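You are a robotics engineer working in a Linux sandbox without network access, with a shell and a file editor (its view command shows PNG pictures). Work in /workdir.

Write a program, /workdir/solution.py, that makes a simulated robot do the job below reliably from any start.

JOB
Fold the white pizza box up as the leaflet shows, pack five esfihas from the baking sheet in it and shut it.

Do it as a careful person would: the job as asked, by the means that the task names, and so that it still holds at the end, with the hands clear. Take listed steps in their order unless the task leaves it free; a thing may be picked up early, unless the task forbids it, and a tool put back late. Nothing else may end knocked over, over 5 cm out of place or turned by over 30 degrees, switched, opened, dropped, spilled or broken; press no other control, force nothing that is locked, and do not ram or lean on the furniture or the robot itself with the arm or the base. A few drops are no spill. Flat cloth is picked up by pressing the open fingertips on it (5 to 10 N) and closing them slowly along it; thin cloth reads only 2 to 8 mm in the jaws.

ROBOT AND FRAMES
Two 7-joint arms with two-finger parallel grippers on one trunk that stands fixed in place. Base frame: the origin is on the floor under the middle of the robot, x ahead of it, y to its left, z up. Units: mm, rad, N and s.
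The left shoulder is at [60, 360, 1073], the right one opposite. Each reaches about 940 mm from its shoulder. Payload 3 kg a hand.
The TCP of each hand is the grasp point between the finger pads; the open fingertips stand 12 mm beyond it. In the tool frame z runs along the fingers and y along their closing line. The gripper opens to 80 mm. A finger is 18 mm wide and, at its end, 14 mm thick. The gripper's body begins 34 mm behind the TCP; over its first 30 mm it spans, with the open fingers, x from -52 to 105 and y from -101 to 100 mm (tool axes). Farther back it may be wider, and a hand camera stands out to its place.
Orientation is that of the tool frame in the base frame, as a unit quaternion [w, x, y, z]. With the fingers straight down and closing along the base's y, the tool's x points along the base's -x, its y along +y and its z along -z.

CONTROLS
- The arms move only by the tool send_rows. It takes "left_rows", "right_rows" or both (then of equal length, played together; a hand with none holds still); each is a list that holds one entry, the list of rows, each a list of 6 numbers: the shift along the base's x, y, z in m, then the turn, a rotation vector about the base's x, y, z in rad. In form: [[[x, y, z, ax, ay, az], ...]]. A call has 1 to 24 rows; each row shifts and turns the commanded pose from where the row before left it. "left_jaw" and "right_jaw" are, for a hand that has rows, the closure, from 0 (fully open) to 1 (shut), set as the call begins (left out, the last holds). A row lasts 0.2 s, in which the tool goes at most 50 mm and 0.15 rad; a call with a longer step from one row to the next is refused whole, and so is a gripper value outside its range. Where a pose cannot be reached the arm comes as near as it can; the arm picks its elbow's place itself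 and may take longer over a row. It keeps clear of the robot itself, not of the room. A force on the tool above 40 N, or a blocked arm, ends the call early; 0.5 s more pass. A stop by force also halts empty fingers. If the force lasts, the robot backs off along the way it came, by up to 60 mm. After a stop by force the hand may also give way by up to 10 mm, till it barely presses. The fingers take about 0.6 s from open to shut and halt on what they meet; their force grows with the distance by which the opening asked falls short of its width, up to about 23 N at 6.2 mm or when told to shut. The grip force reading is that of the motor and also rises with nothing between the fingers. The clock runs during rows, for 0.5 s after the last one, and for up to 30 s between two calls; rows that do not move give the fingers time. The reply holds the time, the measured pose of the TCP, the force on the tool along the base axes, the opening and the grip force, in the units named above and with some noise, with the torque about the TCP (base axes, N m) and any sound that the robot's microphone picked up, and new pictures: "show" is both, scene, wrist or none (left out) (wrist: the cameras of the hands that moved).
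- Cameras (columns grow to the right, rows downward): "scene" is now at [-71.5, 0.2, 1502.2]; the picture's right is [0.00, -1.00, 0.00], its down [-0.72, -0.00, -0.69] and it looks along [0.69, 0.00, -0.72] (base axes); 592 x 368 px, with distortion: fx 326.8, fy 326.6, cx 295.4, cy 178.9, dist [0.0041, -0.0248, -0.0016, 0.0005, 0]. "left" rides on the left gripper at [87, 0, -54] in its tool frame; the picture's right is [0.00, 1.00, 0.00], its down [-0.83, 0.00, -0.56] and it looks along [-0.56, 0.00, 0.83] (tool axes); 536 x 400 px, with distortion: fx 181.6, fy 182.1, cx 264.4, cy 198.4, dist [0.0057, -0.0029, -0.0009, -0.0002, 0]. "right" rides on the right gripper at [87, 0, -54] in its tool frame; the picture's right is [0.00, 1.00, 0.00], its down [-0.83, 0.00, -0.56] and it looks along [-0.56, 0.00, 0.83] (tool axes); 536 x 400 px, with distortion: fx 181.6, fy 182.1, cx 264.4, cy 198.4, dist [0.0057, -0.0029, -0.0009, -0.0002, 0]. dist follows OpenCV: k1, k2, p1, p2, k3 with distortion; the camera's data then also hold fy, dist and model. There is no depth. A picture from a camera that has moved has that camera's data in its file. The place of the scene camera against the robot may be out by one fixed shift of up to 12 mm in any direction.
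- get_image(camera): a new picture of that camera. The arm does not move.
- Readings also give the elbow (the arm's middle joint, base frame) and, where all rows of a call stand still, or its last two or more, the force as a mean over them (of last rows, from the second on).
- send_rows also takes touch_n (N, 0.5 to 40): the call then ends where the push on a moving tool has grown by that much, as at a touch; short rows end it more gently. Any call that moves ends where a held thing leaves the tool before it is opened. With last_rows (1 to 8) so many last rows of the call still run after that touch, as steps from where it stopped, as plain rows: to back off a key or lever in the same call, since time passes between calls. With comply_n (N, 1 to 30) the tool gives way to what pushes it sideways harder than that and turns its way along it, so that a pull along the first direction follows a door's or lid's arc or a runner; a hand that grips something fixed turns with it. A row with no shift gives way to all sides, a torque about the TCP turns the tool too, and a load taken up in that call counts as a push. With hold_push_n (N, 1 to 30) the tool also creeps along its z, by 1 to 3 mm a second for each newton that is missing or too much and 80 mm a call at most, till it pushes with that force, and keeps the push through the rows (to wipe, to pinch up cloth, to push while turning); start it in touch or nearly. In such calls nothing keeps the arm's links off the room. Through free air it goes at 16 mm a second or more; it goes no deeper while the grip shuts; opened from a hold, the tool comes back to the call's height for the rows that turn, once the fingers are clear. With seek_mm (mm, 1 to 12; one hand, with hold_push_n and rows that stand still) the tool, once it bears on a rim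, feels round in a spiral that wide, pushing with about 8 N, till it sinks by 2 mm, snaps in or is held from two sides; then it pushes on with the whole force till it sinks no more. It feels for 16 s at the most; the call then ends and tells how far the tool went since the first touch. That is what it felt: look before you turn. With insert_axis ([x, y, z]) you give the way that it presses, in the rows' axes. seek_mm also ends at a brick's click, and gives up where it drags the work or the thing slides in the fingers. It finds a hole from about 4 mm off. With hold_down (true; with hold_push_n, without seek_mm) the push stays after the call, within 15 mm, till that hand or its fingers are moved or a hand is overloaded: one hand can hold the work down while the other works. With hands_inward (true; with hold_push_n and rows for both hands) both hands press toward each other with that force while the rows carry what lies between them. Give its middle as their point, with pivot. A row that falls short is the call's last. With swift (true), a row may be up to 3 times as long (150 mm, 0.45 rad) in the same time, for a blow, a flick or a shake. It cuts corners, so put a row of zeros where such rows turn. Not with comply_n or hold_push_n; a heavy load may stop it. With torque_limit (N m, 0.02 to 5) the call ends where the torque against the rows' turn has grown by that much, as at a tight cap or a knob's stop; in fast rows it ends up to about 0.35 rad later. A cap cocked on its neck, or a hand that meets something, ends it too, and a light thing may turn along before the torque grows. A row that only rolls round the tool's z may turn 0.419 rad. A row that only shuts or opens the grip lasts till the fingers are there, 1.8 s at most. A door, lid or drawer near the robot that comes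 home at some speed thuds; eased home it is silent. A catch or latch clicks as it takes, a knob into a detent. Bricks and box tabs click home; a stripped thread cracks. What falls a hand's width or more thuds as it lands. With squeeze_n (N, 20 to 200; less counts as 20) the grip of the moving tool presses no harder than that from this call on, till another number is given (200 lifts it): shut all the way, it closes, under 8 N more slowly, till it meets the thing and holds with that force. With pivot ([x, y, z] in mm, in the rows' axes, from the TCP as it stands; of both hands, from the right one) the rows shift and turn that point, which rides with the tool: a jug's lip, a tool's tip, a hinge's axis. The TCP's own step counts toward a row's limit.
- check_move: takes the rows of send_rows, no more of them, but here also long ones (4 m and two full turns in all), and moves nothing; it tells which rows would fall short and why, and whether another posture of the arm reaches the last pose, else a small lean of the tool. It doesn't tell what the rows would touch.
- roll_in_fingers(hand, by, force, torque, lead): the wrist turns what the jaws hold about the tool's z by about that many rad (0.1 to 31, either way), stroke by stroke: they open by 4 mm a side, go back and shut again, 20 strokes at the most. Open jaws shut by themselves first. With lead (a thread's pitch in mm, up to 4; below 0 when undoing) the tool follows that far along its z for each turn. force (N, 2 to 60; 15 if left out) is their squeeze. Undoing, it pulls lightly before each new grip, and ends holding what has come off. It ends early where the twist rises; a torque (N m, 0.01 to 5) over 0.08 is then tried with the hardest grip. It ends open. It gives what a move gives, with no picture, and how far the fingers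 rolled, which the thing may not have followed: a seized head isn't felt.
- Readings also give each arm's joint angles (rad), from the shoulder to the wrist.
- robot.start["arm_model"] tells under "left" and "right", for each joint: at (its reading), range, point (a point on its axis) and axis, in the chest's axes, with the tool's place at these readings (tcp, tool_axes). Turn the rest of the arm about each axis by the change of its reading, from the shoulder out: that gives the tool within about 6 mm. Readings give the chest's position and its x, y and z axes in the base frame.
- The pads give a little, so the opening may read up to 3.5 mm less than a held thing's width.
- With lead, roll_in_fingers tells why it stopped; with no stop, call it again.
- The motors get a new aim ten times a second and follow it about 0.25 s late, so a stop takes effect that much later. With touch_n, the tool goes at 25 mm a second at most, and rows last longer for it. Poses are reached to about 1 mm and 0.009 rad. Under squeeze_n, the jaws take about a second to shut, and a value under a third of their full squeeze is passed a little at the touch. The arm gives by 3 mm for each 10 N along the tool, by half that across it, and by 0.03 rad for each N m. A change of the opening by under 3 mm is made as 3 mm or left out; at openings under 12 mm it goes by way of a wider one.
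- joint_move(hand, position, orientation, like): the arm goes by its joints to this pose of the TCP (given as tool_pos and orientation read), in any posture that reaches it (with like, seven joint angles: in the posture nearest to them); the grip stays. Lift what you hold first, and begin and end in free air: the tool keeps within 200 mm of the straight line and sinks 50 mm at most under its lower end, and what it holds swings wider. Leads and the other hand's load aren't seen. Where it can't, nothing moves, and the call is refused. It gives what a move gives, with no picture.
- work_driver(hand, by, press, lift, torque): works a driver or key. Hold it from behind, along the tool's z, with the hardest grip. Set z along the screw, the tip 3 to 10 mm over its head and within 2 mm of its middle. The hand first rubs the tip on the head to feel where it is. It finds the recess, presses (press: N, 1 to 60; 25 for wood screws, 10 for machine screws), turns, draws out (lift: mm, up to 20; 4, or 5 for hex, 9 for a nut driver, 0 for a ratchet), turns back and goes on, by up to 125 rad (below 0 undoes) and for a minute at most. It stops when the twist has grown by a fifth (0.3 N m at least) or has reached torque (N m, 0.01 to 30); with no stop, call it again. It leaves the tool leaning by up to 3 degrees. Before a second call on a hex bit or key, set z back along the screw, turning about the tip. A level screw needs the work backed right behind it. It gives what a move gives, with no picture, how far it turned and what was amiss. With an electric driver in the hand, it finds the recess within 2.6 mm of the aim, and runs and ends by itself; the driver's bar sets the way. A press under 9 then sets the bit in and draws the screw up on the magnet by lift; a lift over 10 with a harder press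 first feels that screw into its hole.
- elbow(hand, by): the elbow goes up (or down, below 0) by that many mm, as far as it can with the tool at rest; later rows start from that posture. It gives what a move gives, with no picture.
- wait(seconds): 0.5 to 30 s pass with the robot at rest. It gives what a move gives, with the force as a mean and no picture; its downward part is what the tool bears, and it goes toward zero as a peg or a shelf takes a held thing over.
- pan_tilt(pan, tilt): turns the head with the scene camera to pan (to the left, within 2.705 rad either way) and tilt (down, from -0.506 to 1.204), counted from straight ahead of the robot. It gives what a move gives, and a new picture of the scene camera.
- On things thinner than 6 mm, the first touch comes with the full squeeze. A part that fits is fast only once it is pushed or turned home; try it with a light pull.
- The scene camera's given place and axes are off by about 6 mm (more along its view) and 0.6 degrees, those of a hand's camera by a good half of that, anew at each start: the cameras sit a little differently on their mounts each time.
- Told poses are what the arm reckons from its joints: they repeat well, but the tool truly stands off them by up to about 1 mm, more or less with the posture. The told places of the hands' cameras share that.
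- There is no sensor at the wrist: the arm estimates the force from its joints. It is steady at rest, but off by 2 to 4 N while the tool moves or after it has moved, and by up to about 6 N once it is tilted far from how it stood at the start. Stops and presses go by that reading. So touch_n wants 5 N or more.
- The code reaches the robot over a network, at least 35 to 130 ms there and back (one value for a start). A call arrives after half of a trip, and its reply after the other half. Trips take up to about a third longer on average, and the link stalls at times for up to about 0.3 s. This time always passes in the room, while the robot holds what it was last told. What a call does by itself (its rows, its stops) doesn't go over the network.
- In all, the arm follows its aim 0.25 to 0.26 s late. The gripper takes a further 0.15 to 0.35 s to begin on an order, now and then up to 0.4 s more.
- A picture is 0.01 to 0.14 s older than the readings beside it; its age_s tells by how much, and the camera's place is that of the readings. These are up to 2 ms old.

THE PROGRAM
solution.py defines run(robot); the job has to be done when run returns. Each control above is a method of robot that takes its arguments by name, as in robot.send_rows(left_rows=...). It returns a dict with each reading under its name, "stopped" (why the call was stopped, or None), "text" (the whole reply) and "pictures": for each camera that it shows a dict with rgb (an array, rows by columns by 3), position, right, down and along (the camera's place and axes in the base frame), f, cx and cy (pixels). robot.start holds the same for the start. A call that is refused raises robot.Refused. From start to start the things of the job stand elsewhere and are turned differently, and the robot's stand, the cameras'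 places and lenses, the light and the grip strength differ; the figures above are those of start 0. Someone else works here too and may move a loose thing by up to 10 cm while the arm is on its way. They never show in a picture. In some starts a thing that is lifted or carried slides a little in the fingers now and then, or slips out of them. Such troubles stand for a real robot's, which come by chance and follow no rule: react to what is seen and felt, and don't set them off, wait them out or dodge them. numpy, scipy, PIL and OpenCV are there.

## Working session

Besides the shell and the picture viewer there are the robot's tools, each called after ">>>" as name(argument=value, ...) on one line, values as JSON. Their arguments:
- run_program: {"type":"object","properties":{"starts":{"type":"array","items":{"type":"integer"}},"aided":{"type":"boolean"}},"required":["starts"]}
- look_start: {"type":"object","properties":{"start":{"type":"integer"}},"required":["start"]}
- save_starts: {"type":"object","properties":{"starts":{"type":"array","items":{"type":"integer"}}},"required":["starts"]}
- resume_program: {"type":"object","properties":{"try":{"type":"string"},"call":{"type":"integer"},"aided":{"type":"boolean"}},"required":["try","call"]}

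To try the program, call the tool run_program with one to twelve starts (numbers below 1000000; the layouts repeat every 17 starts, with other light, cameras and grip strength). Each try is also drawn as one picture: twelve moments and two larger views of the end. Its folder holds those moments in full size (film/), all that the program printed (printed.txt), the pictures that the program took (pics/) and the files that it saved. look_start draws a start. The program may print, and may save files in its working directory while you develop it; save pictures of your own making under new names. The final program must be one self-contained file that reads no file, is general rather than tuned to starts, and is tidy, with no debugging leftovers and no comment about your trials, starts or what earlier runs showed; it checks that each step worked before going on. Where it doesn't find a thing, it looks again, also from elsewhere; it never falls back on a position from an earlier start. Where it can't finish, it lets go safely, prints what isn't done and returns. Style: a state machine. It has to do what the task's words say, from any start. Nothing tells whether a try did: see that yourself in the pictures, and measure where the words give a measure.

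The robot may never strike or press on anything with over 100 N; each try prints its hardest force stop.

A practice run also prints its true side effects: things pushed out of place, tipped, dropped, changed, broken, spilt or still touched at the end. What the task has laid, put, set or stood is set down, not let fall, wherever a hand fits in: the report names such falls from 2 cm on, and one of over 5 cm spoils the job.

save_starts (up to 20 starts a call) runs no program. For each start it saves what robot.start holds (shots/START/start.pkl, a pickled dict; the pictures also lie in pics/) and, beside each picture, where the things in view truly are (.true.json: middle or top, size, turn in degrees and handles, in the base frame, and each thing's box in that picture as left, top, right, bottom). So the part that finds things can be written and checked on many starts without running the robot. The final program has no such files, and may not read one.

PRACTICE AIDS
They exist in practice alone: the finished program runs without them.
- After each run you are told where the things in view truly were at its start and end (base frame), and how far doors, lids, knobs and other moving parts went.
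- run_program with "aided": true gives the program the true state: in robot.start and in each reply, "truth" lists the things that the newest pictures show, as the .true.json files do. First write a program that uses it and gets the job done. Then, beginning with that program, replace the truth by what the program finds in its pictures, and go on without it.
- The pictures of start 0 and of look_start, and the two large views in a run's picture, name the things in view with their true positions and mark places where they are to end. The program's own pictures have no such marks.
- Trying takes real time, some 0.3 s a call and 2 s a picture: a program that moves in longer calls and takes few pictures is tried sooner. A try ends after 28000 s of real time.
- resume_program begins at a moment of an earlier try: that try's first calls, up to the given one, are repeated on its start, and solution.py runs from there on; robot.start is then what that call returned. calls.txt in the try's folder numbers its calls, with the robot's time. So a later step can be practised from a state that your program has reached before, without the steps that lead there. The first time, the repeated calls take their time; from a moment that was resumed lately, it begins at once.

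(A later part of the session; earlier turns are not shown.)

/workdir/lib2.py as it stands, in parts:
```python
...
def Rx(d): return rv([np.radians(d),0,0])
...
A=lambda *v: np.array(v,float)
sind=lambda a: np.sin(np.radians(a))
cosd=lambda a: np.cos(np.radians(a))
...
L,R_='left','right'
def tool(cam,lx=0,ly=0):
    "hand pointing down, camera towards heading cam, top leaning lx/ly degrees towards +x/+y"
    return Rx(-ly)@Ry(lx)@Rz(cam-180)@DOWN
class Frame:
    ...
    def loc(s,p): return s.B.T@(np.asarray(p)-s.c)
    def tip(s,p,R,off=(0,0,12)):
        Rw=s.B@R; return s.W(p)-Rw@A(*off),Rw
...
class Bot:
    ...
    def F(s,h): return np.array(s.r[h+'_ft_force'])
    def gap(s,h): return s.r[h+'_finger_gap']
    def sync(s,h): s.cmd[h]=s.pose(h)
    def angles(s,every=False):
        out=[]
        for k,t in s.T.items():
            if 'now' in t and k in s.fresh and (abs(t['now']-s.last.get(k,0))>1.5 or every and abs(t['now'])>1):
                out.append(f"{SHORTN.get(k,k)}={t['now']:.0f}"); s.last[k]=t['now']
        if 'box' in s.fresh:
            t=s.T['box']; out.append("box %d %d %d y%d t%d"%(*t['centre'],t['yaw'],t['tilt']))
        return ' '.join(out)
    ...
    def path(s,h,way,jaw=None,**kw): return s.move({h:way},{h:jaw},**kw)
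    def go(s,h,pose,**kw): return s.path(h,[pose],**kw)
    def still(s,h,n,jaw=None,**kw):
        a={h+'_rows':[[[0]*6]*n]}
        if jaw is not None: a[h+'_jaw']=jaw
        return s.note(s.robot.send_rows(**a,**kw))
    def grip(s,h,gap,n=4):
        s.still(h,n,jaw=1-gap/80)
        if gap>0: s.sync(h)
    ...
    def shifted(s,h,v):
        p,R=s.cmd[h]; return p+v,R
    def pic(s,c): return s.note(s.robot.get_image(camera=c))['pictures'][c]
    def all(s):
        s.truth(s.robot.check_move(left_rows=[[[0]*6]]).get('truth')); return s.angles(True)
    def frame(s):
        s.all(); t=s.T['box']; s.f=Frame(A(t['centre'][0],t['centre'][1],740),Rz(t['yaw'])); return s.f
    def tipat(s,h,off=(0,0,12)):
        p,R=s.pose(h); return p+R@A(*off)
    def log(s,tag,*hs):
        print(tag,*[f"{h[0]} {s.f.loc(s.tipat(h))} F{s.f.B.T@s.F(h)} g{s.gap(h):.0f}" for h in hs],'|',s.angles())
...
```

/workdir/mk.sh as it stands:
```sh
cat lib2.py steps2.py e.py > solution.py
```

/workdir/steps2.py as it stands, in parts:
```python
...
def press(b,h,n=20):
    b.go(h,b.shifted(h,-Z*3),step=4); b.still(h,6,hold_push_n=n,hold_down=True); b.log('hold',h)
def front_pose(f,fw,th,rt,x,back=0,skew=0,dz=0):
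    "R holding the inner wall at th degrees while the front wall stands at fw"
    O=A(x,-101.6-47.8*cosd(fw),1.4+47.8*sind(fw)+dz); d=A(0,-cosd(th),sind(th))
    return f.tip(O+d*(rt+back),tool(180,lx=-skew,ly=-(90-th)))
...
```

```bash
cd /workdir; ls runs | tail; ls runs/044_start13 runs/044_start13/pics; cat runs/044_start13/calls.txt | cut -c1-150; cat runs/044_start13/printed.txt; ls start0/pics
```

```text
035_start13
036_start13
037_start13
038_start13
039_start13
040_start13
041_start13
042_start13
043_start13
044_start13
runs/044_start13:
calls.txt
film
film.png
pics
printed.txt
solution.py

runs/044_start13/pics:
075_right.json
075_right.png
095_right.json
095_right.png
106_right.json
106_right.png
1 1.8 s send_rows
2 2.7 s send_rows
3 4.0 s send_rows
4 4.8 s send_rows
5 8.1 s send_rows
6 9.1 s send_rows
7 9.2 s get_image
8 9.2 s check_move
9 11.0 s send_rows
10 11.0 s check_move
11 14.8 s send_rows
12 15.7 s send_rows
13 18.0 s send_rows
14 23.4 s send_rows
15 24.7 s send_rows
16 28.0 s send_rows
17 30.9 s send_rows
18 31.9 s send_rows
19 31.9 s get_image
20 34.3 s send_rows
21 39.7 s send_rows
22 41.4 s send_rows
23 42.4 s send_rows
24 42.4 s check_move
25 45.8 s send_rows
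26 48.8 s send_rows
27 50.1 s send_rows
28 52.1 s send_rows
29 55.0 s send_rows
30 56.4 s send_rows
31 56.4 s check_move
32 56.5 s check_move
33 59.8 s send_rows
34 60.6 s send_rows
35 62.9 s send_rows
36 63.7 s send_rows
37 65.4 s send_rows
38 67.2 s send_rows
39 68.1 s send_rows
40 68.2 s check_move
41 71.9 s send_rows
42 74.4 s send_rows
43 75.2 s send_rows
44 76.0 s send_rows
45 76.7 s send_rows
46 78.6 s send_rows
47 80.4 s send_rows
48 83.4 s send_rows
49 84.7 s send_rows
50 86.7 s send_rows
51 89.6 s send_rows
52 91.0 s send_rows
53 94.5 s send_rows
54 94.5 s check_move
55 95.3 s send_rows
56 96.8 s send_rows
57 100.0 s send_rows
58 100.0 s get_image
59 103.0 s send_rows
60 105.4 s send_rows
61 106.1 s send_rows
62 107.9 s send_rows
63 109.0 s send_rows
64 111.2 s send_rows
65 112.5 s send_rows
66 115.0 s send_rows
67 116.1 s send_rows
68 116.2 s check_move
69 117.5 s send_rows
70 119.3 s send_rows
71 120.4 s send_rows
72 121.6 s send_rows
73 122.5 s send_rows
74 122.6 s get_image
75 123.6 s send_rows
76 124.5 s send_rows
77 125.6 s send_rows
78 127.2 s send_rows
79 128.7 s send_rows
80 130.0 s send_rows
81 132.6 s send_rows
82 133.6 s send_rows
83 133.6 s check_move
84 133.7 s get_image
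hold l [97.2 54.8  5.4] F[-5.5  3.5 19.6] g3 | RS=89 RBE=86 box 539 227 742 y45 t0
over r [-82.1 -33.9  22.9] F[-4.1  0.   5.9] g0 | LS=135 box 543 228 741 y46 t0
over r [-80.8 -33.7  21.9] F[-5.9 -0.3 11. ] g0 | LS=137 LBE=-2 LFE=-2 box 543 228 741 y46 t0
over r [-80.4 -33.7  21.4] F[-5.1 -1.6 14. ] g0 | LS=139 LBE=-5 LFE=-4 box 544 228 741 y46 t0
over r [-80.1 -33.7  20.8] F[-4.7 -0.1 15.3] g0 | LBE=-7 LFE=-7 box 544 228 741 y46 t0
off r [-124.8  -34.3   79.8] F[ 1.9 -0.4  1.4] g0 | LS=76 LBE=-0 LFE=-0 box 544 228 741 y46 t0
ear r [-84.9  69.9  23.2] F[0.8 0.6 4.3] g0 | LS=69 LBE=170 box 544 228 741 y46 t0
off r [-91.2  83.2  79.7] F[2.2 1.1 1.5] g0 | LS=67 LBE=88 box 544 228 741 y46 t0
ear r [-84.7 -67.4  23. ] F[-1.1  0.6  3.8] g0 | LS=70 LFE=170 box 539 230 741 y44 t0
off r [-90.1 -81.   78.6] F[-0.1 -0.2  1.5] g0 | LS=67 LFE=87 box 539 230 741 y44 t0
nudge r [-130.6  -33.4   79.2] F[1.6 1.  2.7] g0 | LS=76 box 539 229 741 y44 t0
raised l [ 96.5  55.4 107.7] F[-0.7 -0.4 -1. ] g3 | RS=58 BW=-2 box 549 240 793 y44 t32
at r [   3.9 -157.6   56.3] F[-1.  -0.8  1. ] g64 | box 549 239 793 y44 t32
shut r [   4.6 -154.3   57.3] F[0.6 4.  6.6] g3 l [ 95.4  54.6 107.6] F[-1.2 -3.4 -1.8] g3 | FW=2 WT=17 IW=29 box 549 238 793 y44 t32
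hold l [96.2 54.5  5.1] F[-7.5  3.  22.4] g3 | RS=89 FW=8 IW=60 BW=0 box 539 229 741 y44 t0
flat r [  -5.4 -149.7   17.9] F[ 2.4 -1.1  4.9] g3 | box 539 229 741 y44 t0
twist r [  -5.9 -146.8   15.7] F[ 2.1 -4.7  4.8] g3 | FW=5 IW=83 box 539 229 741 y44 t0
front r [  -5.4 -121.7   55.6] F[ 4.1 -1.6 -2.7] g3 | RFE=88 FW=61 WT=6 IW=31 box 539 229 744 y43 t1
off r [  -5.6 -151.7   91.6] F[ 0.  -0.1 -0.4] g40 | RFE=85 FW=28 IW=33 box 540 228 741 y44 t0
up r [ -25.3 -158.2   58.3] F[ 0.8 -3.   3.6] g39 | FW=45 WT=11 IW=62 box 540 228 741 y44 t0
sweep r [ -25.3 -132.6   61.5] F[ 2.6 -1.9  3.8] g39 | RFE=88 FW=68 WT=12 IW=65 box 540 228 741 y44 t0
sweep r [ -25.6 -112.8   58.1] F[ 1.8 -3.1  4.3] g39 | LFE=90 FW=89 IW=62 box 540 228 741 y44 t0
sweep r [-25.1 -99.9  51.5] F[-0.9 -3.9  6.3] g39 | RFE=98 LFE=93 FW=91 WT=16 IW=74 box 540 228 741 y44 t0
down r [-25.  -99.6  49.5] F[-4.5 -3.8 17.1] g39 | RFE=105 IW=79 box 540 229 741 y44 t0
  SHORT right [ 3.  -3.3 13. ] 1 
down r [-25.1 -99.6  47. ] F[-7.4 -2.7 28.3] g39 | IW=86 box 540 229 741 y44 t0
  STOP stopped in row 3 (right hand): the force on the tool passed its limit at 44 N (the readings are from after the stop); th
down r [-23.6 -95.7  48.2] F[ 0.3 -0.3  7.8] g30 | RFE=91 IW=84 box 541 229 741 y44 t0
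  STOP stopped in row 6 (right hand): the force on the tool passed its limit at 41 N (the readings are from after the stop); th
down r [-22.1 -92.1  46.9] F[ 0.1 -1.5  9.3] g21 | LS=78 WT=13 IW=90 box 542 230 741 y44 t0
  STOP stopped in row 5 (right hand): the force on the tool passed its limit at 44 N (the readings are from after the stop); th
shut r [-20.5 -94.5  49.9] F[ 1.   1.3 10. ] g15 | LFE=90 FW=89 IW=84 box 542 230 741 y44 t0
off r [-21.4 -95.6 115.7] F[0.6 0.2 1.4] g40 | LS=76 RFE=86 LFE=87 FW=51 WT=6 IW=50 box 542 229 741 y44 t0
LS=76 RFE=86 RS=89 LFE=87 FW=51 WT=6 IW=50 RBE=85 box 542 229 741 y44 t0
000_left.json
000_left.png
000_right.json
000_right.png
000_scene.json
000_scene.png
```

View /workdir/runs/044_start13/pics/095_right.png

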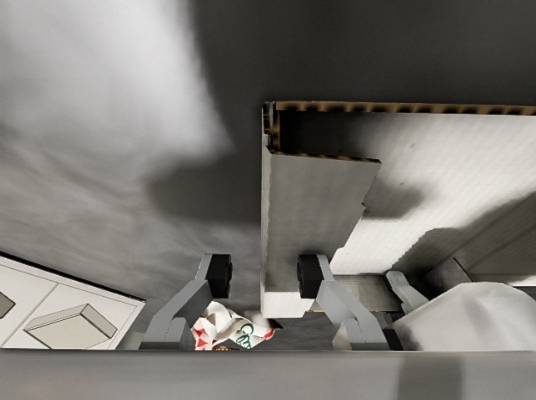

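View /workdir/runs/044_start13/film.png

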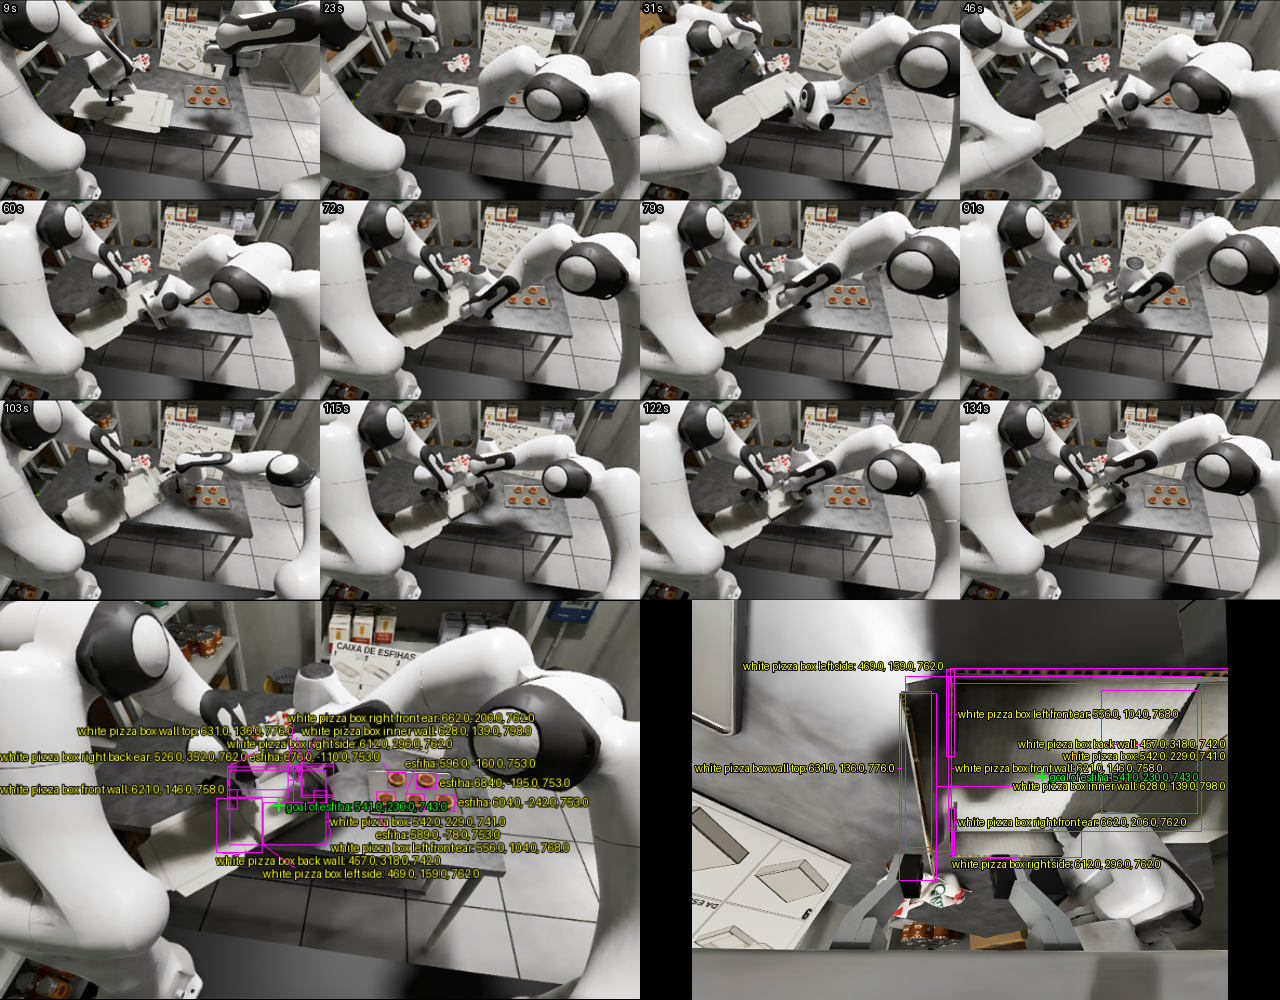

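```bash
cd /workdir
cat > e.py <<'E'
def lg(b,tag,h=R_):
    T=b.f.B.T@A(*b.r[h+'_torque'])*1000
    b.last={k:v for k,v in b.last.items() if k not in('front wall','wall top','inner wall')}
    print(tag,b.f.loc(b.tipat(h)),'F',b.f.B.T@b.F(h),'T',T.round(),'g%.0f'%b.gap(h),b.angles())
def run(robot):
    b=Bot(robot); f=b.frame()
    h=R_; x=-25; R=tool(180,lx=-8); G=38
    P=lambda y,z,g=G: f.tip((x,y-g/2,z),R)   # y = inner pad
    b.go(h,P(-188,100),jaw=1-G/80); b.sync(h); lg(b,'free')
    b.path(h,[P(-188,46),P(-163,48),P(-133,58),P(-108,62),P(-88,59)],step=12); lg(b,'sweep')
    for y,z in ((-75,56),(-70,50),(-69,45),(-69,40),(-71,35)):
        b.go(h,P(y,z),step=6); lg(b,'d')
        if np.linalg.norm(b.F(h))>22: break
    b.pic(h)
    if np.linalg.norm(b.F(h))<22:
      for g,z in ((33,30),(27,24),(20,18),(14,15)):
        b.go(h,f.tip((x,-103+g/2,z),R),jaw=1-g/80,step=6); lg(b,'c')
        if np.linalg.norm(b.F(h))>25: break
    b.pic(h)
E
./mk.sh
```

```text
(no output)
```

>>> resume_program(try="044_start13", call=68, aided=true)

```text
start 13: the program ran to its end; ended at 131 s after 13 calls; force stops 0; side effects: esfiha box front is still touched; esfiha box inner is still touched; esfiha box right side is still touched; picture: runs/045_start13/film.png
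truly, at the start (base frame, mm): white pizza box middle [590.0, 247.0, 741.0], turned -6.0 degrees; esfiha middle [684.0, -195.0, 753.0], turned 75.0 degrees; white pizza box inside top [590.0, 249.0, 743.0], turned -6.0 degrees; esfiha middle [604.0, -242.0, 753.0], turned 5.0 degrees; esfiha middle [589.0, -78.0, 753.0], turned -75.0 degrees; esfiha middle [596.0, -160.0, 753.0], turned 145.0 degrees; esfiha middle [676.0, -110.0, 753.0], turned -145.0 degrees; white pizza box back wall middle [603.0, 369.0, 741.0], turned to -0.0 degrees (shut 90.0, open 0.0); white pizza box left side middle [473.0, 260.0, 741.0], turned to 0.0 degrees (shut 90.0, open 0.0); baking sheet middle [638.0, -156.0, 745.0], turned 5.0 degrees; white pizza box right side middle [706.0, 234.0, 741.0], turned to 0.0 degrees (shut 90.0, open 0.0); white pizza box left back ear middle [487.0, 381.0, 741.0], turned to 0.0 degrees (shut 90.0, open 0.0); white pizza box front wall middle [576.0, 126.0, 741.0], turned to -0.0 degrees (shut 90.0, open 0.0); white pizza box right back ear middle [719.0, 355.0, 741.0], turned to 0.0 degrees (shut 90.0, open 0.0); white pizza box wall top middle [573.0, 102.0, 741.0], turned to 0.0 degrees (shut 90.0, open 0.0); white pizza box left front ear middle [460.0, 137.0, 741.0], turned to 0.0 degrees (shut 90.0, open 0.0)
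truly, at the end (base frame, mm): white pizza box middle [540.0, 229.0, 741.0], turned 44.0 degrees; esfiha middle [684.0, -195.0, 753.0], turned 75.0 degrees; white pizza box inside top [539.0, 230.0, 743.0], turned 44.0 degrees; esfiha middle [604.0, -242.0, 753.0], turned 5.0 degrees; esfiha middle [589.0, -78.0, 753.0], turned -75.0 degrees; esfiha middle [596.0, -160.0, 753.0], turned 145.0 degrees; esfiha middle [676.0, -110.0, 753.0], turned -145.0 degrees; white pizza box inner wall middle [599.0, 167.0, 775.0], turned to 115.5 degrees (shut 90.0, open 0.0); white pizza box wall top middle [610.0, 156.0, 786.0], turned to 18.4 degrees (shut 90.0, open 0.0); white pizza box front wall middle [611.0, 155.0, 762.0], turned to 89.6 degrees (shut 90.0, open 0.0); white pizza box right back ear middle [524.0, 352.0, 762.0], turned to 85.5 degrees (shut 90.0, open 0.0); white pizza box left front ear middle [555.0, 107.0, 765.0], turned to 89.5 degrees (shut 90.0, open 0.0); white pizza box right side middle [610.0, 296.0, 762.0], turned to 89.6 degrees (shut 90.0, open 0.0); white pizza box right front ear middle [660.0, 207.0, 762.0], turned to 89.5 degrees (shut 90.0, open 0.0); white pizza box back wall middle [456.0, 317.0, 742.0], turned to 0.2 degrees (shut 90.0, open 0.0); white pizza box left side middle [469.0, 160.0, 762.0], turned to 82.3 degrees (shut 90.0, open 0.0)
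truly, parts that move: white pizza box back wall turns from 90 (shut) to 0 (open) degrees: -0 at the start, -2.4 to 0.9 on the way, 0.2 at the end; white pizza box left side turns from 90 (shut) to 0 (open) degrees: 0 at the start, 0 to 140.1 on the way, 82.3 at the end; white pizza box right side turns from 90 (shut) to 0 (open) degrees: 0 at the start, 0 to 89.9 on the way, 89.6 at the end; white pizza box left back ear turns from 90 (shut) to 0 (open) degrees: 0 at the start, -7.1 to 170.5 on the way, 86.7 at the end; white pizza box front wall turns from 90 (shut) to 0 (open) degrees: -0 at the start, -0 to 91.3 on the way, 89.6 at the end; white pizza box right back ear turns from 90 (shut) to 0 (open) degrees: 0 at the start, 0 to 85.5 on the way, 85.5 at the end; white pizza box wall top turns from 90 (shut) to 0 (open) degrees: 0 at the start, 0 to 18.4 on the way, 18.4 at the end; white pizza box left front ear turns from 90 (shut) to 0 (open) degrees: 0 at the start, -7 to 170 on the way, 89.5 at the end
free [ -24.1 -206.8   98.8] F [ 1.5 -0.6  2.5] T [163. 371.  70.] g40 IW=33 WT=6 FW=28 box 540 228 741 y44 t0
sweep [ -24.8 -107.5   59.5] F [ 1.8 -3.6  4. ] T [165. 257. 150.] g39 IW=61 WT=12 FW=91 LFE=92 RFE=90 LS=76 box 540 228 741 y44 t0
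d [-24.8 -93.7  56.8] F [ 1.7 -1.6  2.8] T [ 90. 108.  30.] g39 IW=68 WT=14 FW=91 box 540 228 741 y44 t0
d [-24.6 -89.8  51.6] F [ 1.5 -1.5  6.3] T [ 95. 228. 170.] g39 IW=75 WT=15 FW=91 box 540 229 741 y44 t0
d [-24.7 -89.5  49.5] F [ 0.6 -2.  12. ] T [141. 420. 220.] g39 IW=78 WT=15 FW=91 RFE=95 box 540 229 741 y44 t0
d [-24.5 -89.3  47. ] F [-0.8 -2.1 15.9] T [118. 540. 290.] g39 IW=83 WT=14 FW=91 RFE=105 box 540 229 741 y44 t0
d [-24.3 -89.9  44.1] F [-4.5 -2.2 20.3] T [385. 615. 370.] g39 IW=89 WT=14 FW=91 LS=77 box 540 229 741 y44 t0
c [-23.9 -87.1  39.4] F [-0.3 -3.8 19. ] T [401. 544. 290.] g33 IW=96 WT=16 FW=91 RFE=99 LS=79 box 540 229 741 y44 t0
c [-23.3 -87.4  34.7] F [-1.1  0.6 19.3] T [243. 280. 180.] g29 IW=106 WT=16 FW=91 RFE=93 LS=80 box 540 229 741 y44 t0
  SHORT right [-0.9  3.1 13.1] 1 
c [-23.4 -90.   31.1] F [-6.6  2.8 27.1] T [198. 421. 200.] g26 IW=115 WT=18 FW=90 LFE=90 RFE=90 box 540 229 741 y44 t0
```

```bash
cd /workdir
awk '/^def straddle/,0' runs/043_start13/solution.py; cat runs/043_start13/printed.txt; grep -n check_move runs/044_start13/calls.txt
```

```text
def straddle(b,f,y=55,n=20):
    h=L; R=tool(90)
    b.path(h,[f.tip((112,y,90),R),f.tip((112,y,12),R)],jaw=0.35)
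    b.go(h,f.tip((96.4,y,5.5),R)); b.grip(h,0)
def press(b,h,n=20):
    b.go(h,b.shifted(h,-Z*3),step=4); b.still(h,6,hold_push_n=n,hold_down=True); b.log('hold',h)
def lift_front(b,f,x=-10):
    h=R_
    def P(y,z,lean):
        R=tool(180,lx=-10,ly=-lean); off=A(0,40,12)
        if (R@off)[1]>0: off[1]=-40
        return f.tip((x,y,z),R,off)
    b.sync(L); home=b.pose(L); b.go(L,(home[0]+Z*48+f.B@A(-6,0,0),home[1]),step=15); b.log('raised',L)
    b.path(h,[P(-215,70,35),P(-215,12,35),P(-181,11,35)],jaw=0,step=25); b.log('under',h); b.pic(h)
    b.go(L,home,step=15); press(b,L); b.log('down',h)
    arc=lambda t,k,lean:P(-101.6-(86.4-k)*cosd(t)-4*sind(t),(86.4-k)*sind(t)+1.4-4*cosd(t),lean)
    b.path(h,[arc(t,9,35) for t in (20,30,40)],step=10); b.log('lift',h,L)
    b.path(h,[arc(55,12,30),arc(70,14,20),arc(80,14,15)],step=15); b.log('lift',h,L)
    b.path(h,[arc(55,12,20),P(-185,45,10),P(-195,100,0)],step=25); b.log('off',h)
def roll_front(b,f,x=-30):
    h=R_; R=tool(180,lx=-8); G=42
    P=lambda y,z,g=G: f.tip((x,y-g/2-13.3,z),R)
    b.path(h,[P(-190,100),P(-190,40)],jaw=1-G/80)
    b.path(h,[P(-172,42),P(-155,55),P(-135,66),P(-103,74)],step=12); b.log('up',h,L)
    b.path(h,[P(-90,74),P(-78,68)],step=10); b.log('sweep',h)
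    b.path(h,[P(-68,58),P(-58,46)],step=10); b.log('sweep',h); b.pic(h)
    b.go(h,P(-57,36),step=6); b.log('down',h)
    for g,z in ((30,27),(20,18)):
        b.go(h,f.tip((x,-98.3+g/2-10 if 0 else -93.5-(42-g)*0.15,z),R),jaw=1-g/80,step=6); b.log('down',h)
    b.go(h,f.tip((x,-98.3,14),R),jaw=1,step=6); b.still(h,4); b.log('shut',h)
    b.grip(h,40); b.go(h,b.shifted(h,Z*70)); b.log('off',h)
def run(robot):
    b=Bot(robot); f=b.frame()
    b.grip(L,50); b.go(L,b.shifted(L,Z*70)); f=b.frame()
    straddle(b,f); press(b,L); f=b.frame()
    lift_front(b,f); f=b.frame()
    roll_front(b,f)
    print(b.all()); b.pic(R_)
hold l [96.7 54.9  5.4] F[-4.8  6.8 22.3] g3 | RS=89 box 540 225 741 y46 t0
raised l [89.5 55.7 44.4] F[-0.3  0.4 -1. ] g3 | RS=78 BW=-2 box 537 222 761 y46 t12
under r [  -9.4 -150.3   33.8] F[ 0.4 -4.1  1.5] g80 | box 536 222 761 y46 t12
hold l [95.  54.5  5.3] F[-5.   4.9 18.9] g3 | RS=89 BW=0 FW=8 WT=4 IW=4 box 538 224 741 y45 t0
down r [ -10.  -148.9   35.1] F[ 2.3 -2.9  0.4] g80 | box 538 224 741 y45 t0
lift r [  -9.6 -130.9   71.6] F[ 2.9 -2.3 -0.7] g80 l [95.4 54.3  5.3] F[-5.1  5.3 20.7] g3 | FW=31 WT=9 IW=8 box 539 224 741 y45 t0
lift r [-10.1 -80.5  83.5] F[ 1.  -1.6  3.1] g80 l [95.7 54.2  5.3] F[-4.2  4.  18.9] g3 | FW=72 WT=6 RFE=88 IW=5 box 539 224 741 y45 t0
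off r [  -9.9 -155.1  101.3] F[1.6 0.9 1.3] g80 | FW=33 WT=1 RFE=85 IW=1 box 539 224 741 y45 t0
up r [ -30.  -137.5   75.1] F[ 0.1 -1.3  2.3] g41 l [96.4 55.5  5.3] F[-2.8  3.3 19.5] g3 | FW=86 WT=7 RFE=89 IW=6 box 539 224 741 y45 t0
sweep r [ -30.1 -115.4   69.1] F[-1.6 -6.2  2.2] g40 | LFE=104 FW=92 WT=27 RFE=115 IW=12 box 539 224 741 y45 t0
sweep r [-29.6 -93.9  49.1] F[ 0.7 -4.9  7.1] g41 | LFE=142 LS=54 WT=72 RFE=117 box 539 224 741 y45 t0
down r [-29.  -92.3  43.6] F[-1.3 -3.  14.9] g41 | LFE=151 WT=82 RFE=114 box 539 224 741 y45 t0
  SHORT right [-3.1  5.4 13.9] 1 
down r [-28.4 -89.1  40.9] F[-2.9  6.7 24.4] g31 | RS=92 WT=86 IW=14 box 540 224 741 y45 t0
  STOP stopped in row 4 (right hand): the force on the tool passed its limit at 42 N (the readings are from after the stop); th
down r [-27.3 -91.1  39.5] F[ 0.4 -2.1  3.6] g26 | LFE=153 WT=71 RFE=110 IW=39 box 541 224 741 y45 t0
  STOP stopped in row 5 (right hand): the force on the tool passed its limit at 45 N (the readings are from after the stop); th
shut r [-25.6 -97.3  37.4] F[ 0.6 -1.5  6.4] g11 | LFE=160 LS=52 WT=99 RFE=92 IW=52 box 541 226 741 y45 t0
off r [-26.8 -96.5 106.9] F[ 1.8 -1.   2.8] g40 | LFE=91 FW=52 WT=55 RFE=87 IW=26 box 541 225 741 y45 t0
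RBE=86 RS=90 LFE=91 LS=51 FW=52 WT=55 RFE=87 IW=26 LBE=86 box 541 225 741 y45 t0
8:8 9.2 s check_move
10:10 11.0 s check_move
24:24 42.4 s check_move
31:31 56.4 s check_move
32:32 56.5 s check_move
40:40 68.2 s check_move
54:54 94.5 s check_move
68:68 116.2 s check_move
83:83 133.6 s check_move
```

```bash
cd /workdir; python3 - <<'E'
s=open('steps2.py').read()
s=s[:s.index('def front_pose')]
s+='''def lift_front(b,f,x=-10):
    h=R_
    def P(y,z,lean):
        R=tool(180,lx=-10,ly=-lean); off=A(0,40,12)
        if (R@off)[1]>0: off[1]=-40
        return f.tip((x,y,z),R,off)
    home=f.tip((96.4,55,5.5),tool(90))
    b.go(L,b.shifted(L,Z*12)); b.sync(L)
    b.go(L,(home[0]+Z*42+f.B@A(-5,0,0),home[1]),step=15); b.log('raised',L)
    b.go(h,P(-215,70,35),jaw=0); b.sync(h)
    b.path(h,[P(-215,12,35),P(-181,11,35)],step=25); b.log('under',h)
    b.go(L,home,step=15); press(b,L); b.log('down',h)
    arc=lambda t,k,lean:P(-101.6-(86.4-k)*cosd(t)-4*sind(t),(86.4-k)*sind(t)+1.4-4*cosd(t),lean)
    b.path(h,[arc(t,9,35) for t in (20,30,40)],step=10)
    b.path(h,[arc(55,12,30),arc(70,14,20),arc(80,14,15)],step=15); b.log('lift',h,L)
    b.path(h,[arc(55,12,20),P(-185,45,10),P(-195,100,0)],step=25); b.log('off',h)
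def lg(b,tag,h=R_):
    b.last={k:v for k,v in b.last.items() if k not in('front wall','wall top','inner wall')}
    print(tag,b.f.loc(b.tipat(h)),'F',b.f.B.T@b.F(h),'g%.0f'%b.gap(h),b.angles())
def roll_front(b,f,x=-25):
    h=R_; R=tool(180,lx=-6); G=38
    P=lambda y,z,g=G: f.tip((x,y-g/2,z),R)   # y = inner pad
    b.go(h,P(-203,100),jaw=1-G/80); b.sync(h)
    b.path(h,[P(-203,40),P(-185,42),P(-168,55),P(-148,66),P(-116,76)],step=12); lg(b,'up')
    for y,z in ((-100,75),(-88,68),(-77,58),(-69,47),(-66,38),(-66,30)):
        b.go(h,P(y,z),step=6); lg(b,'d')
        if np.linalg.norm(b.F(h))>27: return
    b.pic(h)
    for g,z in ((33,23),(27,16),(20,12),(14,11),(0,11)):
        b.go(h,f.tip((x,-103+max(g,9)/2,z),R),jaw=1-g/80,step=4); lg(b,'c')
        if np.linalg.norm(b.F(h))>30: return
    b.still(h,4); lg(b,'shut')
    b.grip(h,40); b.go(h,b.shifted(h,Z*70)); b.log('off',h)
'''
open('steps2.py','w').write(s)
E
cat > e.py <<'E'
def run(robot):
    b=Bot(robot); f=b.frame()
    lift_front(b,f); f=b.frame()
    roll_front(b,f)
    print(b.all()); b.pic(R_)
E
./mk.sh
```

```text
(no output)
```

>>> resume_program(try="044_start13", call=54, aided=true)

```text
start 13: the program ran to its end; ended at 122 s after 24 calls; force stops 0; side effects: esfiha box front is still touched; esfiha box inner is still touched; esfiha box right side is still touched; picture: runs/046_start13/film.png
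truly, at the start (base frame, mm): white pizza box middle [590.0, 247.0, 741.0], turned -6.0 degrees; esfiha middle [684.0, -195.0, 753.0], turned 75.0 degrees; white pizza box inside top [590.0, 249.0, 743.0], turned -6.0 degrees; esfiha middle [604.0, -242.0, 753.0], turned 5.0 degrees; esfiha middle [589.0, -78.0, 753.0], turned -75.0 degrees; esfiha middle [596.0, -160.0, 753.0], turned 145.0 degrees; esfiha middle [676.0, -110.0, 753.0], turned -145.0 degrees; white pizza box back wall middle [603.0, 369.0, 741.0], turned to -0.0 degrees (shut 90.0, open 0.0); white pizza box left side middle [473.0, 260.0, 741.0], turned to 0.0 degrees (shut 90.0, open 0.0); baking sheet middle [638.0, -156.0, 745.0], turned 5.0 degrees; white pizza box right side middle [706.0, 234.0, 741.0], turned to 0.0 degrees (shut 90.0, open 0.0); white pizza box left back ear middle [487.0, 381.0, 741.0], turned to 0.0 degrees (shut 90.0, open 0.0); white pizza box front wall middle [576.0, 126.0, 741.0], turned to -0.0 degrees (shut 90.0, open 0.0); white pizza box right back ear middle [719.0, 355.0, 741.0], turned to 0.0 degrees (shut 90.0, open 0.0); white pizza box wall top middle [573.0, 102.0, 741.0], turned to 0.0 degrees (shut 90.0, open 0.0); white pizza box left front ear middle [460.0, 137.0, 741.0], turned to 0.0 degrees (shut 90.0, open 0.0)
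truly, at the end (base frame, mm): white pizza box middle [538.0, 231.0, 741.0], turned 43.0 degrees; esfiha middle [684.0, -195.0, 753.0], turned 75.0 degrees; white pizza box inside top [537.0, 233.0, 743.0], turned 43.0 degrees; esfiha middle [604.0, -242.0, 753.0], turned 5.0 degrees; esfiha middle [589.0, -78.0, 753.0], turned -75.0 degrees; esfiha middle [596.0, -160.0, 753.0], turned 145.0 degrees; esfiha middle [676.0, -110.0, 753.0], turned -145.0 degrees; white pizza box inner wall middle [593.0, 172.0, 777.0], turned to 98.1 degrees (shut 90.0, open 0.0); white pizza box wall top middle [605.0, 158.0, 786.0], turned to 25.5 degrees (shut 90.0, open 0.0); white pizza box front wall middle [606.0, 157.0, 762.0], turned to 91.0 degrees (shut 90.0, open 0.0); white pizza box right back ear middle [524.0, 355.0, 762.0], turned to 85.5 degrees (shut 90.0, open 0.0); white pizza box right side middle [609.0, 297.0, 762.0], turned to 90.0 degrees (shut 90.0, open 0.0); white pizza box left front ear middle [549.0, 110.0, 766.0], turned to 92.6 degrees (shut 90.0, open 0.0); white pizza box right front ear middle [654.0, 210.0, 762.0], turned to 99.3 degrees (shut 90.0, open 0.0); white pizza box left side middle [464.0, 164.0, 762.0], turned to 80.8 degrees (shut 90.0, open 0.0); white pizza box back wall middle [455.0, 321.0, 741.0], turned to 0.2 degrees (shut 90.0, open 0.0)
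truly, parts that move: white pizza box back wall turns from 90 (shut) to 0 (open) degrees: -0 at the start, -2.3 to 0.3 on the way, 0.2 at the end; white pizza box left side turns from 90 (shut) to 0 (open) degrees: 0 at the start, 0 to 140.1 on the way, 80.8 at the end; white pizza box right side turns from 90 (shut) to 0 (open) degrees: 0 at the start, 0 to 90 on the way, 90 at the end; white pizza box left back ear turns from 90 (shut) to 0 (open) degrees: 0 at the start, -7.1 to 170.5 on the way, 86.8 at the end; white pizza box front wall turns from 90 (shut) to 0 (open) degrees: -0 at the start, -0 to 92.3 on the way, 91 at the end; white pizza box right back ear turns from 90 (shut) to 0 (open) degrees: 0 at the start, 0 to 85.5 on the way, 85.5 at the end; white pizza box wall top turns from 90 (shut) to 0 (open) degrees: 0 at the start, -0.1 to 35.3 on the way, 25.5 at the end; white pizza box left front ear turns from 90 (shut) to 0 (open) degrees: 0 at the start, -7 to 170 on the way, 92.6 at the end
raised l [91.7 55.2 48. ] F[-0.3 -1.1  0.3] g3 | RS=78 BW=-2 box 538 227 763 y44 t13
under r [  -9.4 -149.3   32.4] F[ 0.5 -4.1  1.5] g80 | box 537 228 763 y44 t12
hold l [96.7 55.   4.8] F[-4.8  4.8 20.1] g3 | RS=90 BW=0 FW=7 WT=4 IW=3 box 539 229 741 y44 t0
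down r [  -9.5 -149.6   32.6] F[ 1.7 -4.   0.7] g80 | box 539 229 741 y44 t0
lift r [ -9.6 -82.   81.6] F[ 0.2 -1.9  1.9] g80 l [97.  54.8  4.9] F[-3.6  3.3 18.5] g3 | RFE=88 FW=71 WT=6 IW=5 box 539 230 741 y43 t0
off r [  -9.5 -155.7   98.5] F[ 1.7 -0.4  0.6] g80 | RFE=85 FW=33 WT=1 IW=1 box 539 230 741 y43 t0
up [ -25.2 -135.7   74.8] F [ 1.5 -1.6  0.7] g37 LFE=89 RFE=89 FW=87 WT=5 IW=3 box 539 230 742 y43 t0
d [ -25.5 -121.8   74.2] F [-1.  -5.2  1.8] g37 LFE=94 RFE=106 FW=91 WT=13 IW=10 box 538 230 742 y43 t1
d [ -25.2 -110.4   68.2] F [ 0.8 -6.8  2.4] g36 LFE=98 RFE=117 FW=92 WT=32 IW=12 box 538 230 742 y43 t0
d [ -24.8 -101.2   60.7] F [ -1.9 -10.4   4.8] g36 LFE=100 RFE=132 FW=92 WT=35 IW=28 box 538 231 741 y43 t0
d [-23.5 -90.4  51.7] F [ 1.9 -6.2  7. ] g37 LFE=98 RFE=124 FW=92 WT=30 IW=56 box 538 231 741 y43 t0
d [-23.1 -89.1  47.7] F [ -3.7 -10.   18. ] g36 LS=78 RFE=121 FW=92 WT=30 IW=65 box 538 231 741 y43 t0
  SHORT right [ 3.7  0.9 12.6] 1 
d [-21.5 -86.9  42.6] F [ 1.5 -5.5 18.8] g37 LFE=95 RFE=111 FW=92 WT=24 IW=82 box 538 231 741 y43 t0
c [-21.8 -84.5  32. ] F [ 2.8 -2.  31.6] g33 LS=81 LFE=93 RFE=100 FW=91 WT=25 IW=98 box 538 231 741 y43 t0
RBE=86 RS=90 LS=81 LFE=93 RFE=100 FW=91 WT=25 IW=98 box 538 231 741 y43 t0
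```

```bash
cd /workdir
python3 - <<'E'
s=open('steps2.py').read()
s=s[:s.index('def roll_front')]
s+='''def roll_front(b,f):
    h=R_; G=45
    ori=lambda cam,t: tool(cam)@Rx(-t)
    def P(y,z,t,xb):
        return f.tip((xb+G*cosd(t)*cosd(20),y,z),ori(70,t),(9,G/2,12))
    b.go(h,P(-200,100,20,-113),jaw=1-G/80); b.sync(h)
    b.path(h,[P(-200,40,20,-113),P(-172,42,20,-113),P(-155,54,25,-113),P(-135,61,32,-113),P(-107,63,35,-113)],step=15); lg(b,'up')
    b.go(h,P(-103,62,35,-96),step=8); lg(b,'side'); b.pic(h)
    for y,z,t in ((-91,62,35),(-83,59.5,33),(-75,55,29),(-68,48.5,22),(-64,40.5,15)):
        b.go(h,P(y,z,t,-96),step=6); lg(b,'d')
        if np.linalg.norm(b.F(h))>27: return
    x=-96+G*cosd(15)*cosd(20)-3
    Q=lambda cam,t,y,z=40: f.tip((x,y,z),ori(cam,t),(0,G/2,12))
    b.path(h,[Q(70,4,-72.5),Q(70,-7,-72.5,41.5),Q(105,-7,-72,41.5),Q(145,-7,-69,41.5),Q(180,-7,-66,41),Q(180,0,-65)],step=8,turn=0.12); lg(b,'turned'); b.pic(h)
    for g,z in ((39,34),(33,25),(26,17),(18,13),(0,12)):
        b.go(h,f.tip((x,-103+max(g,9)/2,z),tool(180)),jaw=1-g/80,step=4); lg(b,'c')
        if np.linalg.norm(b.F(h))>30: return
    b.still(h,4); lg(b,'shut')
    b.grip(h,40); b.go(h,b.shifted(h,Z*70)); b.log('off',h)
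'''
open('steps2.py','w').write(s)
E
cat > e.py <<'E'
def run(robot):
    b=Bot(robot); f=b.frame()
    roll_front(b,f)
    print(b.all()); b.pic(R_)
E
./mk.sh; grep -n check_move runs/046_start13/calls.txt
```

```text
8:8 9.2 s check_move
10:10 11.0 s check_move
24:24 42.4 s check_move
31:31 56.4 s check_move
32:32 56.5 s check_move
40:40 68.2 s check_move
54:54 94.5 s check_move
55:55 94.6 s check_move
66:66 108.5 s check_move
77:77 121.6 s check_move
```

>>> resume_program(try="046_start13", call=66, aided=true)

```text
start 13: the program ran to its end; ended at 138 s after 22 calls; force stops 0; side effects: esfiha box right side is still touched; picture: runs/047_start13/film.png
truly, at the start (base frame, mm): white pizza box middle [590.0, 247.0, 741.0], turned -6.0 degrees; esfiha middle [684.0, -195.0, 753.0], turned 75.0 degrees; white pizza box inside top [590.0, 249.0, 743.0], turned -6.0 degrees; esfiha middle [604.0, -242.0, 753.0], turned 5.0 degrees; esfiha middle [589.0, -78.0, 753.0], turned -75.0 degrees; esfiha middle [596.0, -160.0, 753.0], turned 145.0 degrees; esfiha middle [676.0, -110.0, 753.0], turned -145.0 degrees; white pizza box back wall middle [603.0, 369.0, 741.0], turned to -0.0 degrees (shut 90.0, open 0.0); white pizza box left side middle [473.0, 260.0, 741.0], turned to 0.0 degrees (shut 90.0, open 0.0); baking sheet middle [638.0, -156.0, 745.0], turned 5.0 degrees; white pizza box right side middle [706.0, 234.0, 741.0], turned to 0.0 degrees (shut 90.0, open 0.0); white pizza box left back ear middle [487.0, 381.0, 741.0], turned to 0.0 degrees (shut 90.0, open 0.0); white pizza box front wall middle [576.0, 126.0, 741.0], turned to -0.0 degrees (shut 90.0, open 0.0); white pizza box right back ear middle [719.0,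 355.0, 741.0], turned to 0.0 degrees (shut 90.0, open 0.0); white pizza box wall top middle [573.0, 102.0, 741.0], turned to 0.0 degrees (shut 90.0, open 0.0); white pizza box left front ear middle [460.0, 137.0, 741.0], turned to 0.0 degrees (shut 90.0, open 0.0)
truly, at the end (base frame, mm): white pizza box middle [540.0, 231.0, 741.0], turned 43.0 degrees; esfiha middle [684.0, -195.0, 753.0], turned 75.0 degrees; white pizza box inside top [538.0, 232.0, 743.0], turned 43.0 degrees; esfiha middle [604.0, -242.0, 753.0], turned 5.0 degrees; esfiha middle [589.0, -78.0, 753.0], turned -75.0 degrees; esfiha middle [596.0, -160.0, 753.0], turned 145.0 degrees; esfiha middle [676.0, -110.0, 753.0], turned -145.0 degrees; white pizza box right back ear middle [525.0, 354.0, 762.0], turned to 85.5 degrees (shut 90.0, open 0.0); white pizza box right side middle [610.0, 297.0, 762.0], turned to 90.2 degrees (shut 90.0, open 0.0); white pizza box left front ear middle [552.0, 106.0, 768.0], turned to 86.2 degrees (shut 90.0, open 0.0); white pizza box inner wall middle [614.0, 151.0, 793.0], turned to 34.2 degrees (shut 90.0, open 0.0); white pizza box wall top middle [626.0, 139.0, 777.0], turned to 54.9 degrees (shut 90.0, open 0.0); white pizza box front wall middle [618.0, 148.0, 758.0], turned to 51.6 degrees (shut 90.0, open 0.0); white pizza box back wall middle [456.0, 321.0, 742.0], turned to 0.3 degrees (shut 90.0, open 0.0); white pizza box left side middle [465.0, 162.0, 762.0], turned to 76.0 degrees (shut 90.0, open 0.0); white pizza box left back ear middle [414.0, 250.0, 767.0], turned to 86.7 degrees (shut 90.0, open 0.0)
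truly, parts that move: white pizza box back wall turns from 90 (shut) to 0 (open) degrees: -0 at the start, -2.3 to 0.3 on the way, 0.3 at the end; white pizza box left side turns from 90 (shut) to 0 (open) degrees: 0 at the start, 0 to 92.3 on the way, 76 at the end; white pizza box right side turns from 90 (shut) to 0 (open) degrees: 0 at the start, 0 to 90.5 on the way, 90.2 at the end; white pizza box left back ear turns from 90 (shut) to 0 (open) degrees: 0 at the start, 0 to 86.8 on the way, 86.7 at the end; white pizza box front wall turns from 90 (shut) to 0 (open) degrees: -0 at the start, -0 to 91.7 on the way, 51.6 at the end; white pizza box right back ear turns from 90 (shut) to 0 (open) degrees: 0 at the start, 0 to 85.5 on the way, 85.5 at the end; white pizza box wall top turns from 90 (shut) to 0 (open) degrees: 0 at the start, -0.1 to 98 on the way, 54.9 at the end; white pizza box left front ear turns from 90 (shut) to 0 (open) degrees: 0 at the start, 0 to 112 on the way, 86.2 at the end
up [ -98.4 -109.5   50.3] F [ 0.2 -2.   3.4] g45 IW=4 WT=5 FW=85 RFE=89 LS=76 box 539 231 741 y43 t0
side [ -82.3 -105.7   48.6] F [-3.5 -2.   0.6] g45 IW=3 WT=4 FW=90 LFE=90 LS=90 box 539 231 742 y43 t0
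d [-82.7 -97.7  48. ] F [-5.  -8.9  3. ] g45 IW=7 WT=11 FW=91 LFE=95 RFE=95 box 539 231 742 y43 t0
d [-82.8 -89.1  46.7] F [-7.4 -8.8  3.2] g45 IW=10 WT=26 FW=92 LFE=112 RFE=112 box 538 233 741 y42 t0
d [-81.  -80.3  45.7] F [-1.5 -7.2  5.6] g46 IW=10 WT=46 FW=92 box 538 233 741 y42 t0
d [-79.8 -72.8  42.5] F [-2.2 -5.2  7.9] g46 IW=14 WT=62 FW=91 LFE=108 RFE=104 LS=92 box 538 233 741 y42 t0
d [-78.5 -69.4  40.4] F [-7.9 -7.8 13. ] g46 IW=23 WT=66 FW=91 RFE=95 box 538 233 741 y42 t0
turned [-56.4 -87.3  42.5] F [ 2.2 -2.8  7.4] g44 IW=23 WT=74 FW=89 LFE=90 RFE=90 box 538 233 741 y42 t0
c [-56.4 -82.7  36.5] F [ 0.9 -2.6  8. ] g38 IW=21 WT=85 FW=91 LFE=94 LS=88 box 538 233 741 y42 t0
c [-56.8 -84.4  27.6] F [-1.2  0.9  8.9] g34 IW=26 WT=98 FW=90 LFE=92 LS=90 box 538 233 741 y42 t0
c [-56.  -88.2  21.2] F [-0.5  0.6 10.5] g26 IW=45 WT=98 FW=90 box 539 232 741 y43 t0
c [-55.8 -91.1  20.1] F [-1.4  3.1 14.1] g20 IW=58 WT=97 FW=90 box 539 232 741 y43 t0
c [-55.4 -93.1  19.9] F [-2.   6.1 16.2] g18 IW=61 WT=96 FW=88 LFE=90 box 539 232 741 y43 t0
shut [-55.4 -93.3  19.9] F [-1.5  5.8 17. ] g18 IW=62 WT=96 FW=88 box 539 232 741 y43 t0
off r [-58.2 -98.   81.8] F[-0.6  0.3  2.3] g40 | IW=34 WT=55 FW=52 LFE=86 RFE=87 LS=76 box 540 231 741 y43 t0
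RBE=86 RS=90 IW=34 WT=55 FW=52 LFE=86 RFE=87 LS=76 box 540 231 741 y43 t0
```

```bash
cd /workdir
grep -n get_image runs/047_start13/calls.txt; cat > e.py <<'E'
def run(robot):
    b=Bot(robot); f=b.frame(); h=R_; x=-56
    b.cmd[h]=(b.cmd[h][0]-Z*2.4,b.cmd[h][1])
    for g,z in ((39,34),(33,26),(27,21),(20,22),(14,23),(0,23)):
        b.go(h,f.tip((x,-102.5+max(g,9)/2,z),tool(180)),jaw=1-g/80,step=4); lg(b,'c')
        if np.linalg.norm(b.F(h))>30: return
    b.still(h,4); lg(b,'shut'); print(b.r['text'][:300]); b.pic(h)
    b.grip(h,30); b.log('open',h); b.go(h,b.shifted(h,Z*70)); b.log('off',h)
    print(b.all()); b.pic(R_)
E
./mk.sh
```

```text
7:7 9.2 s get_image
19:19 31.9 s get_image
71:71 116.3 s get_image
78:78 126.6 s get_image
88:88 137.9 s get_image
```

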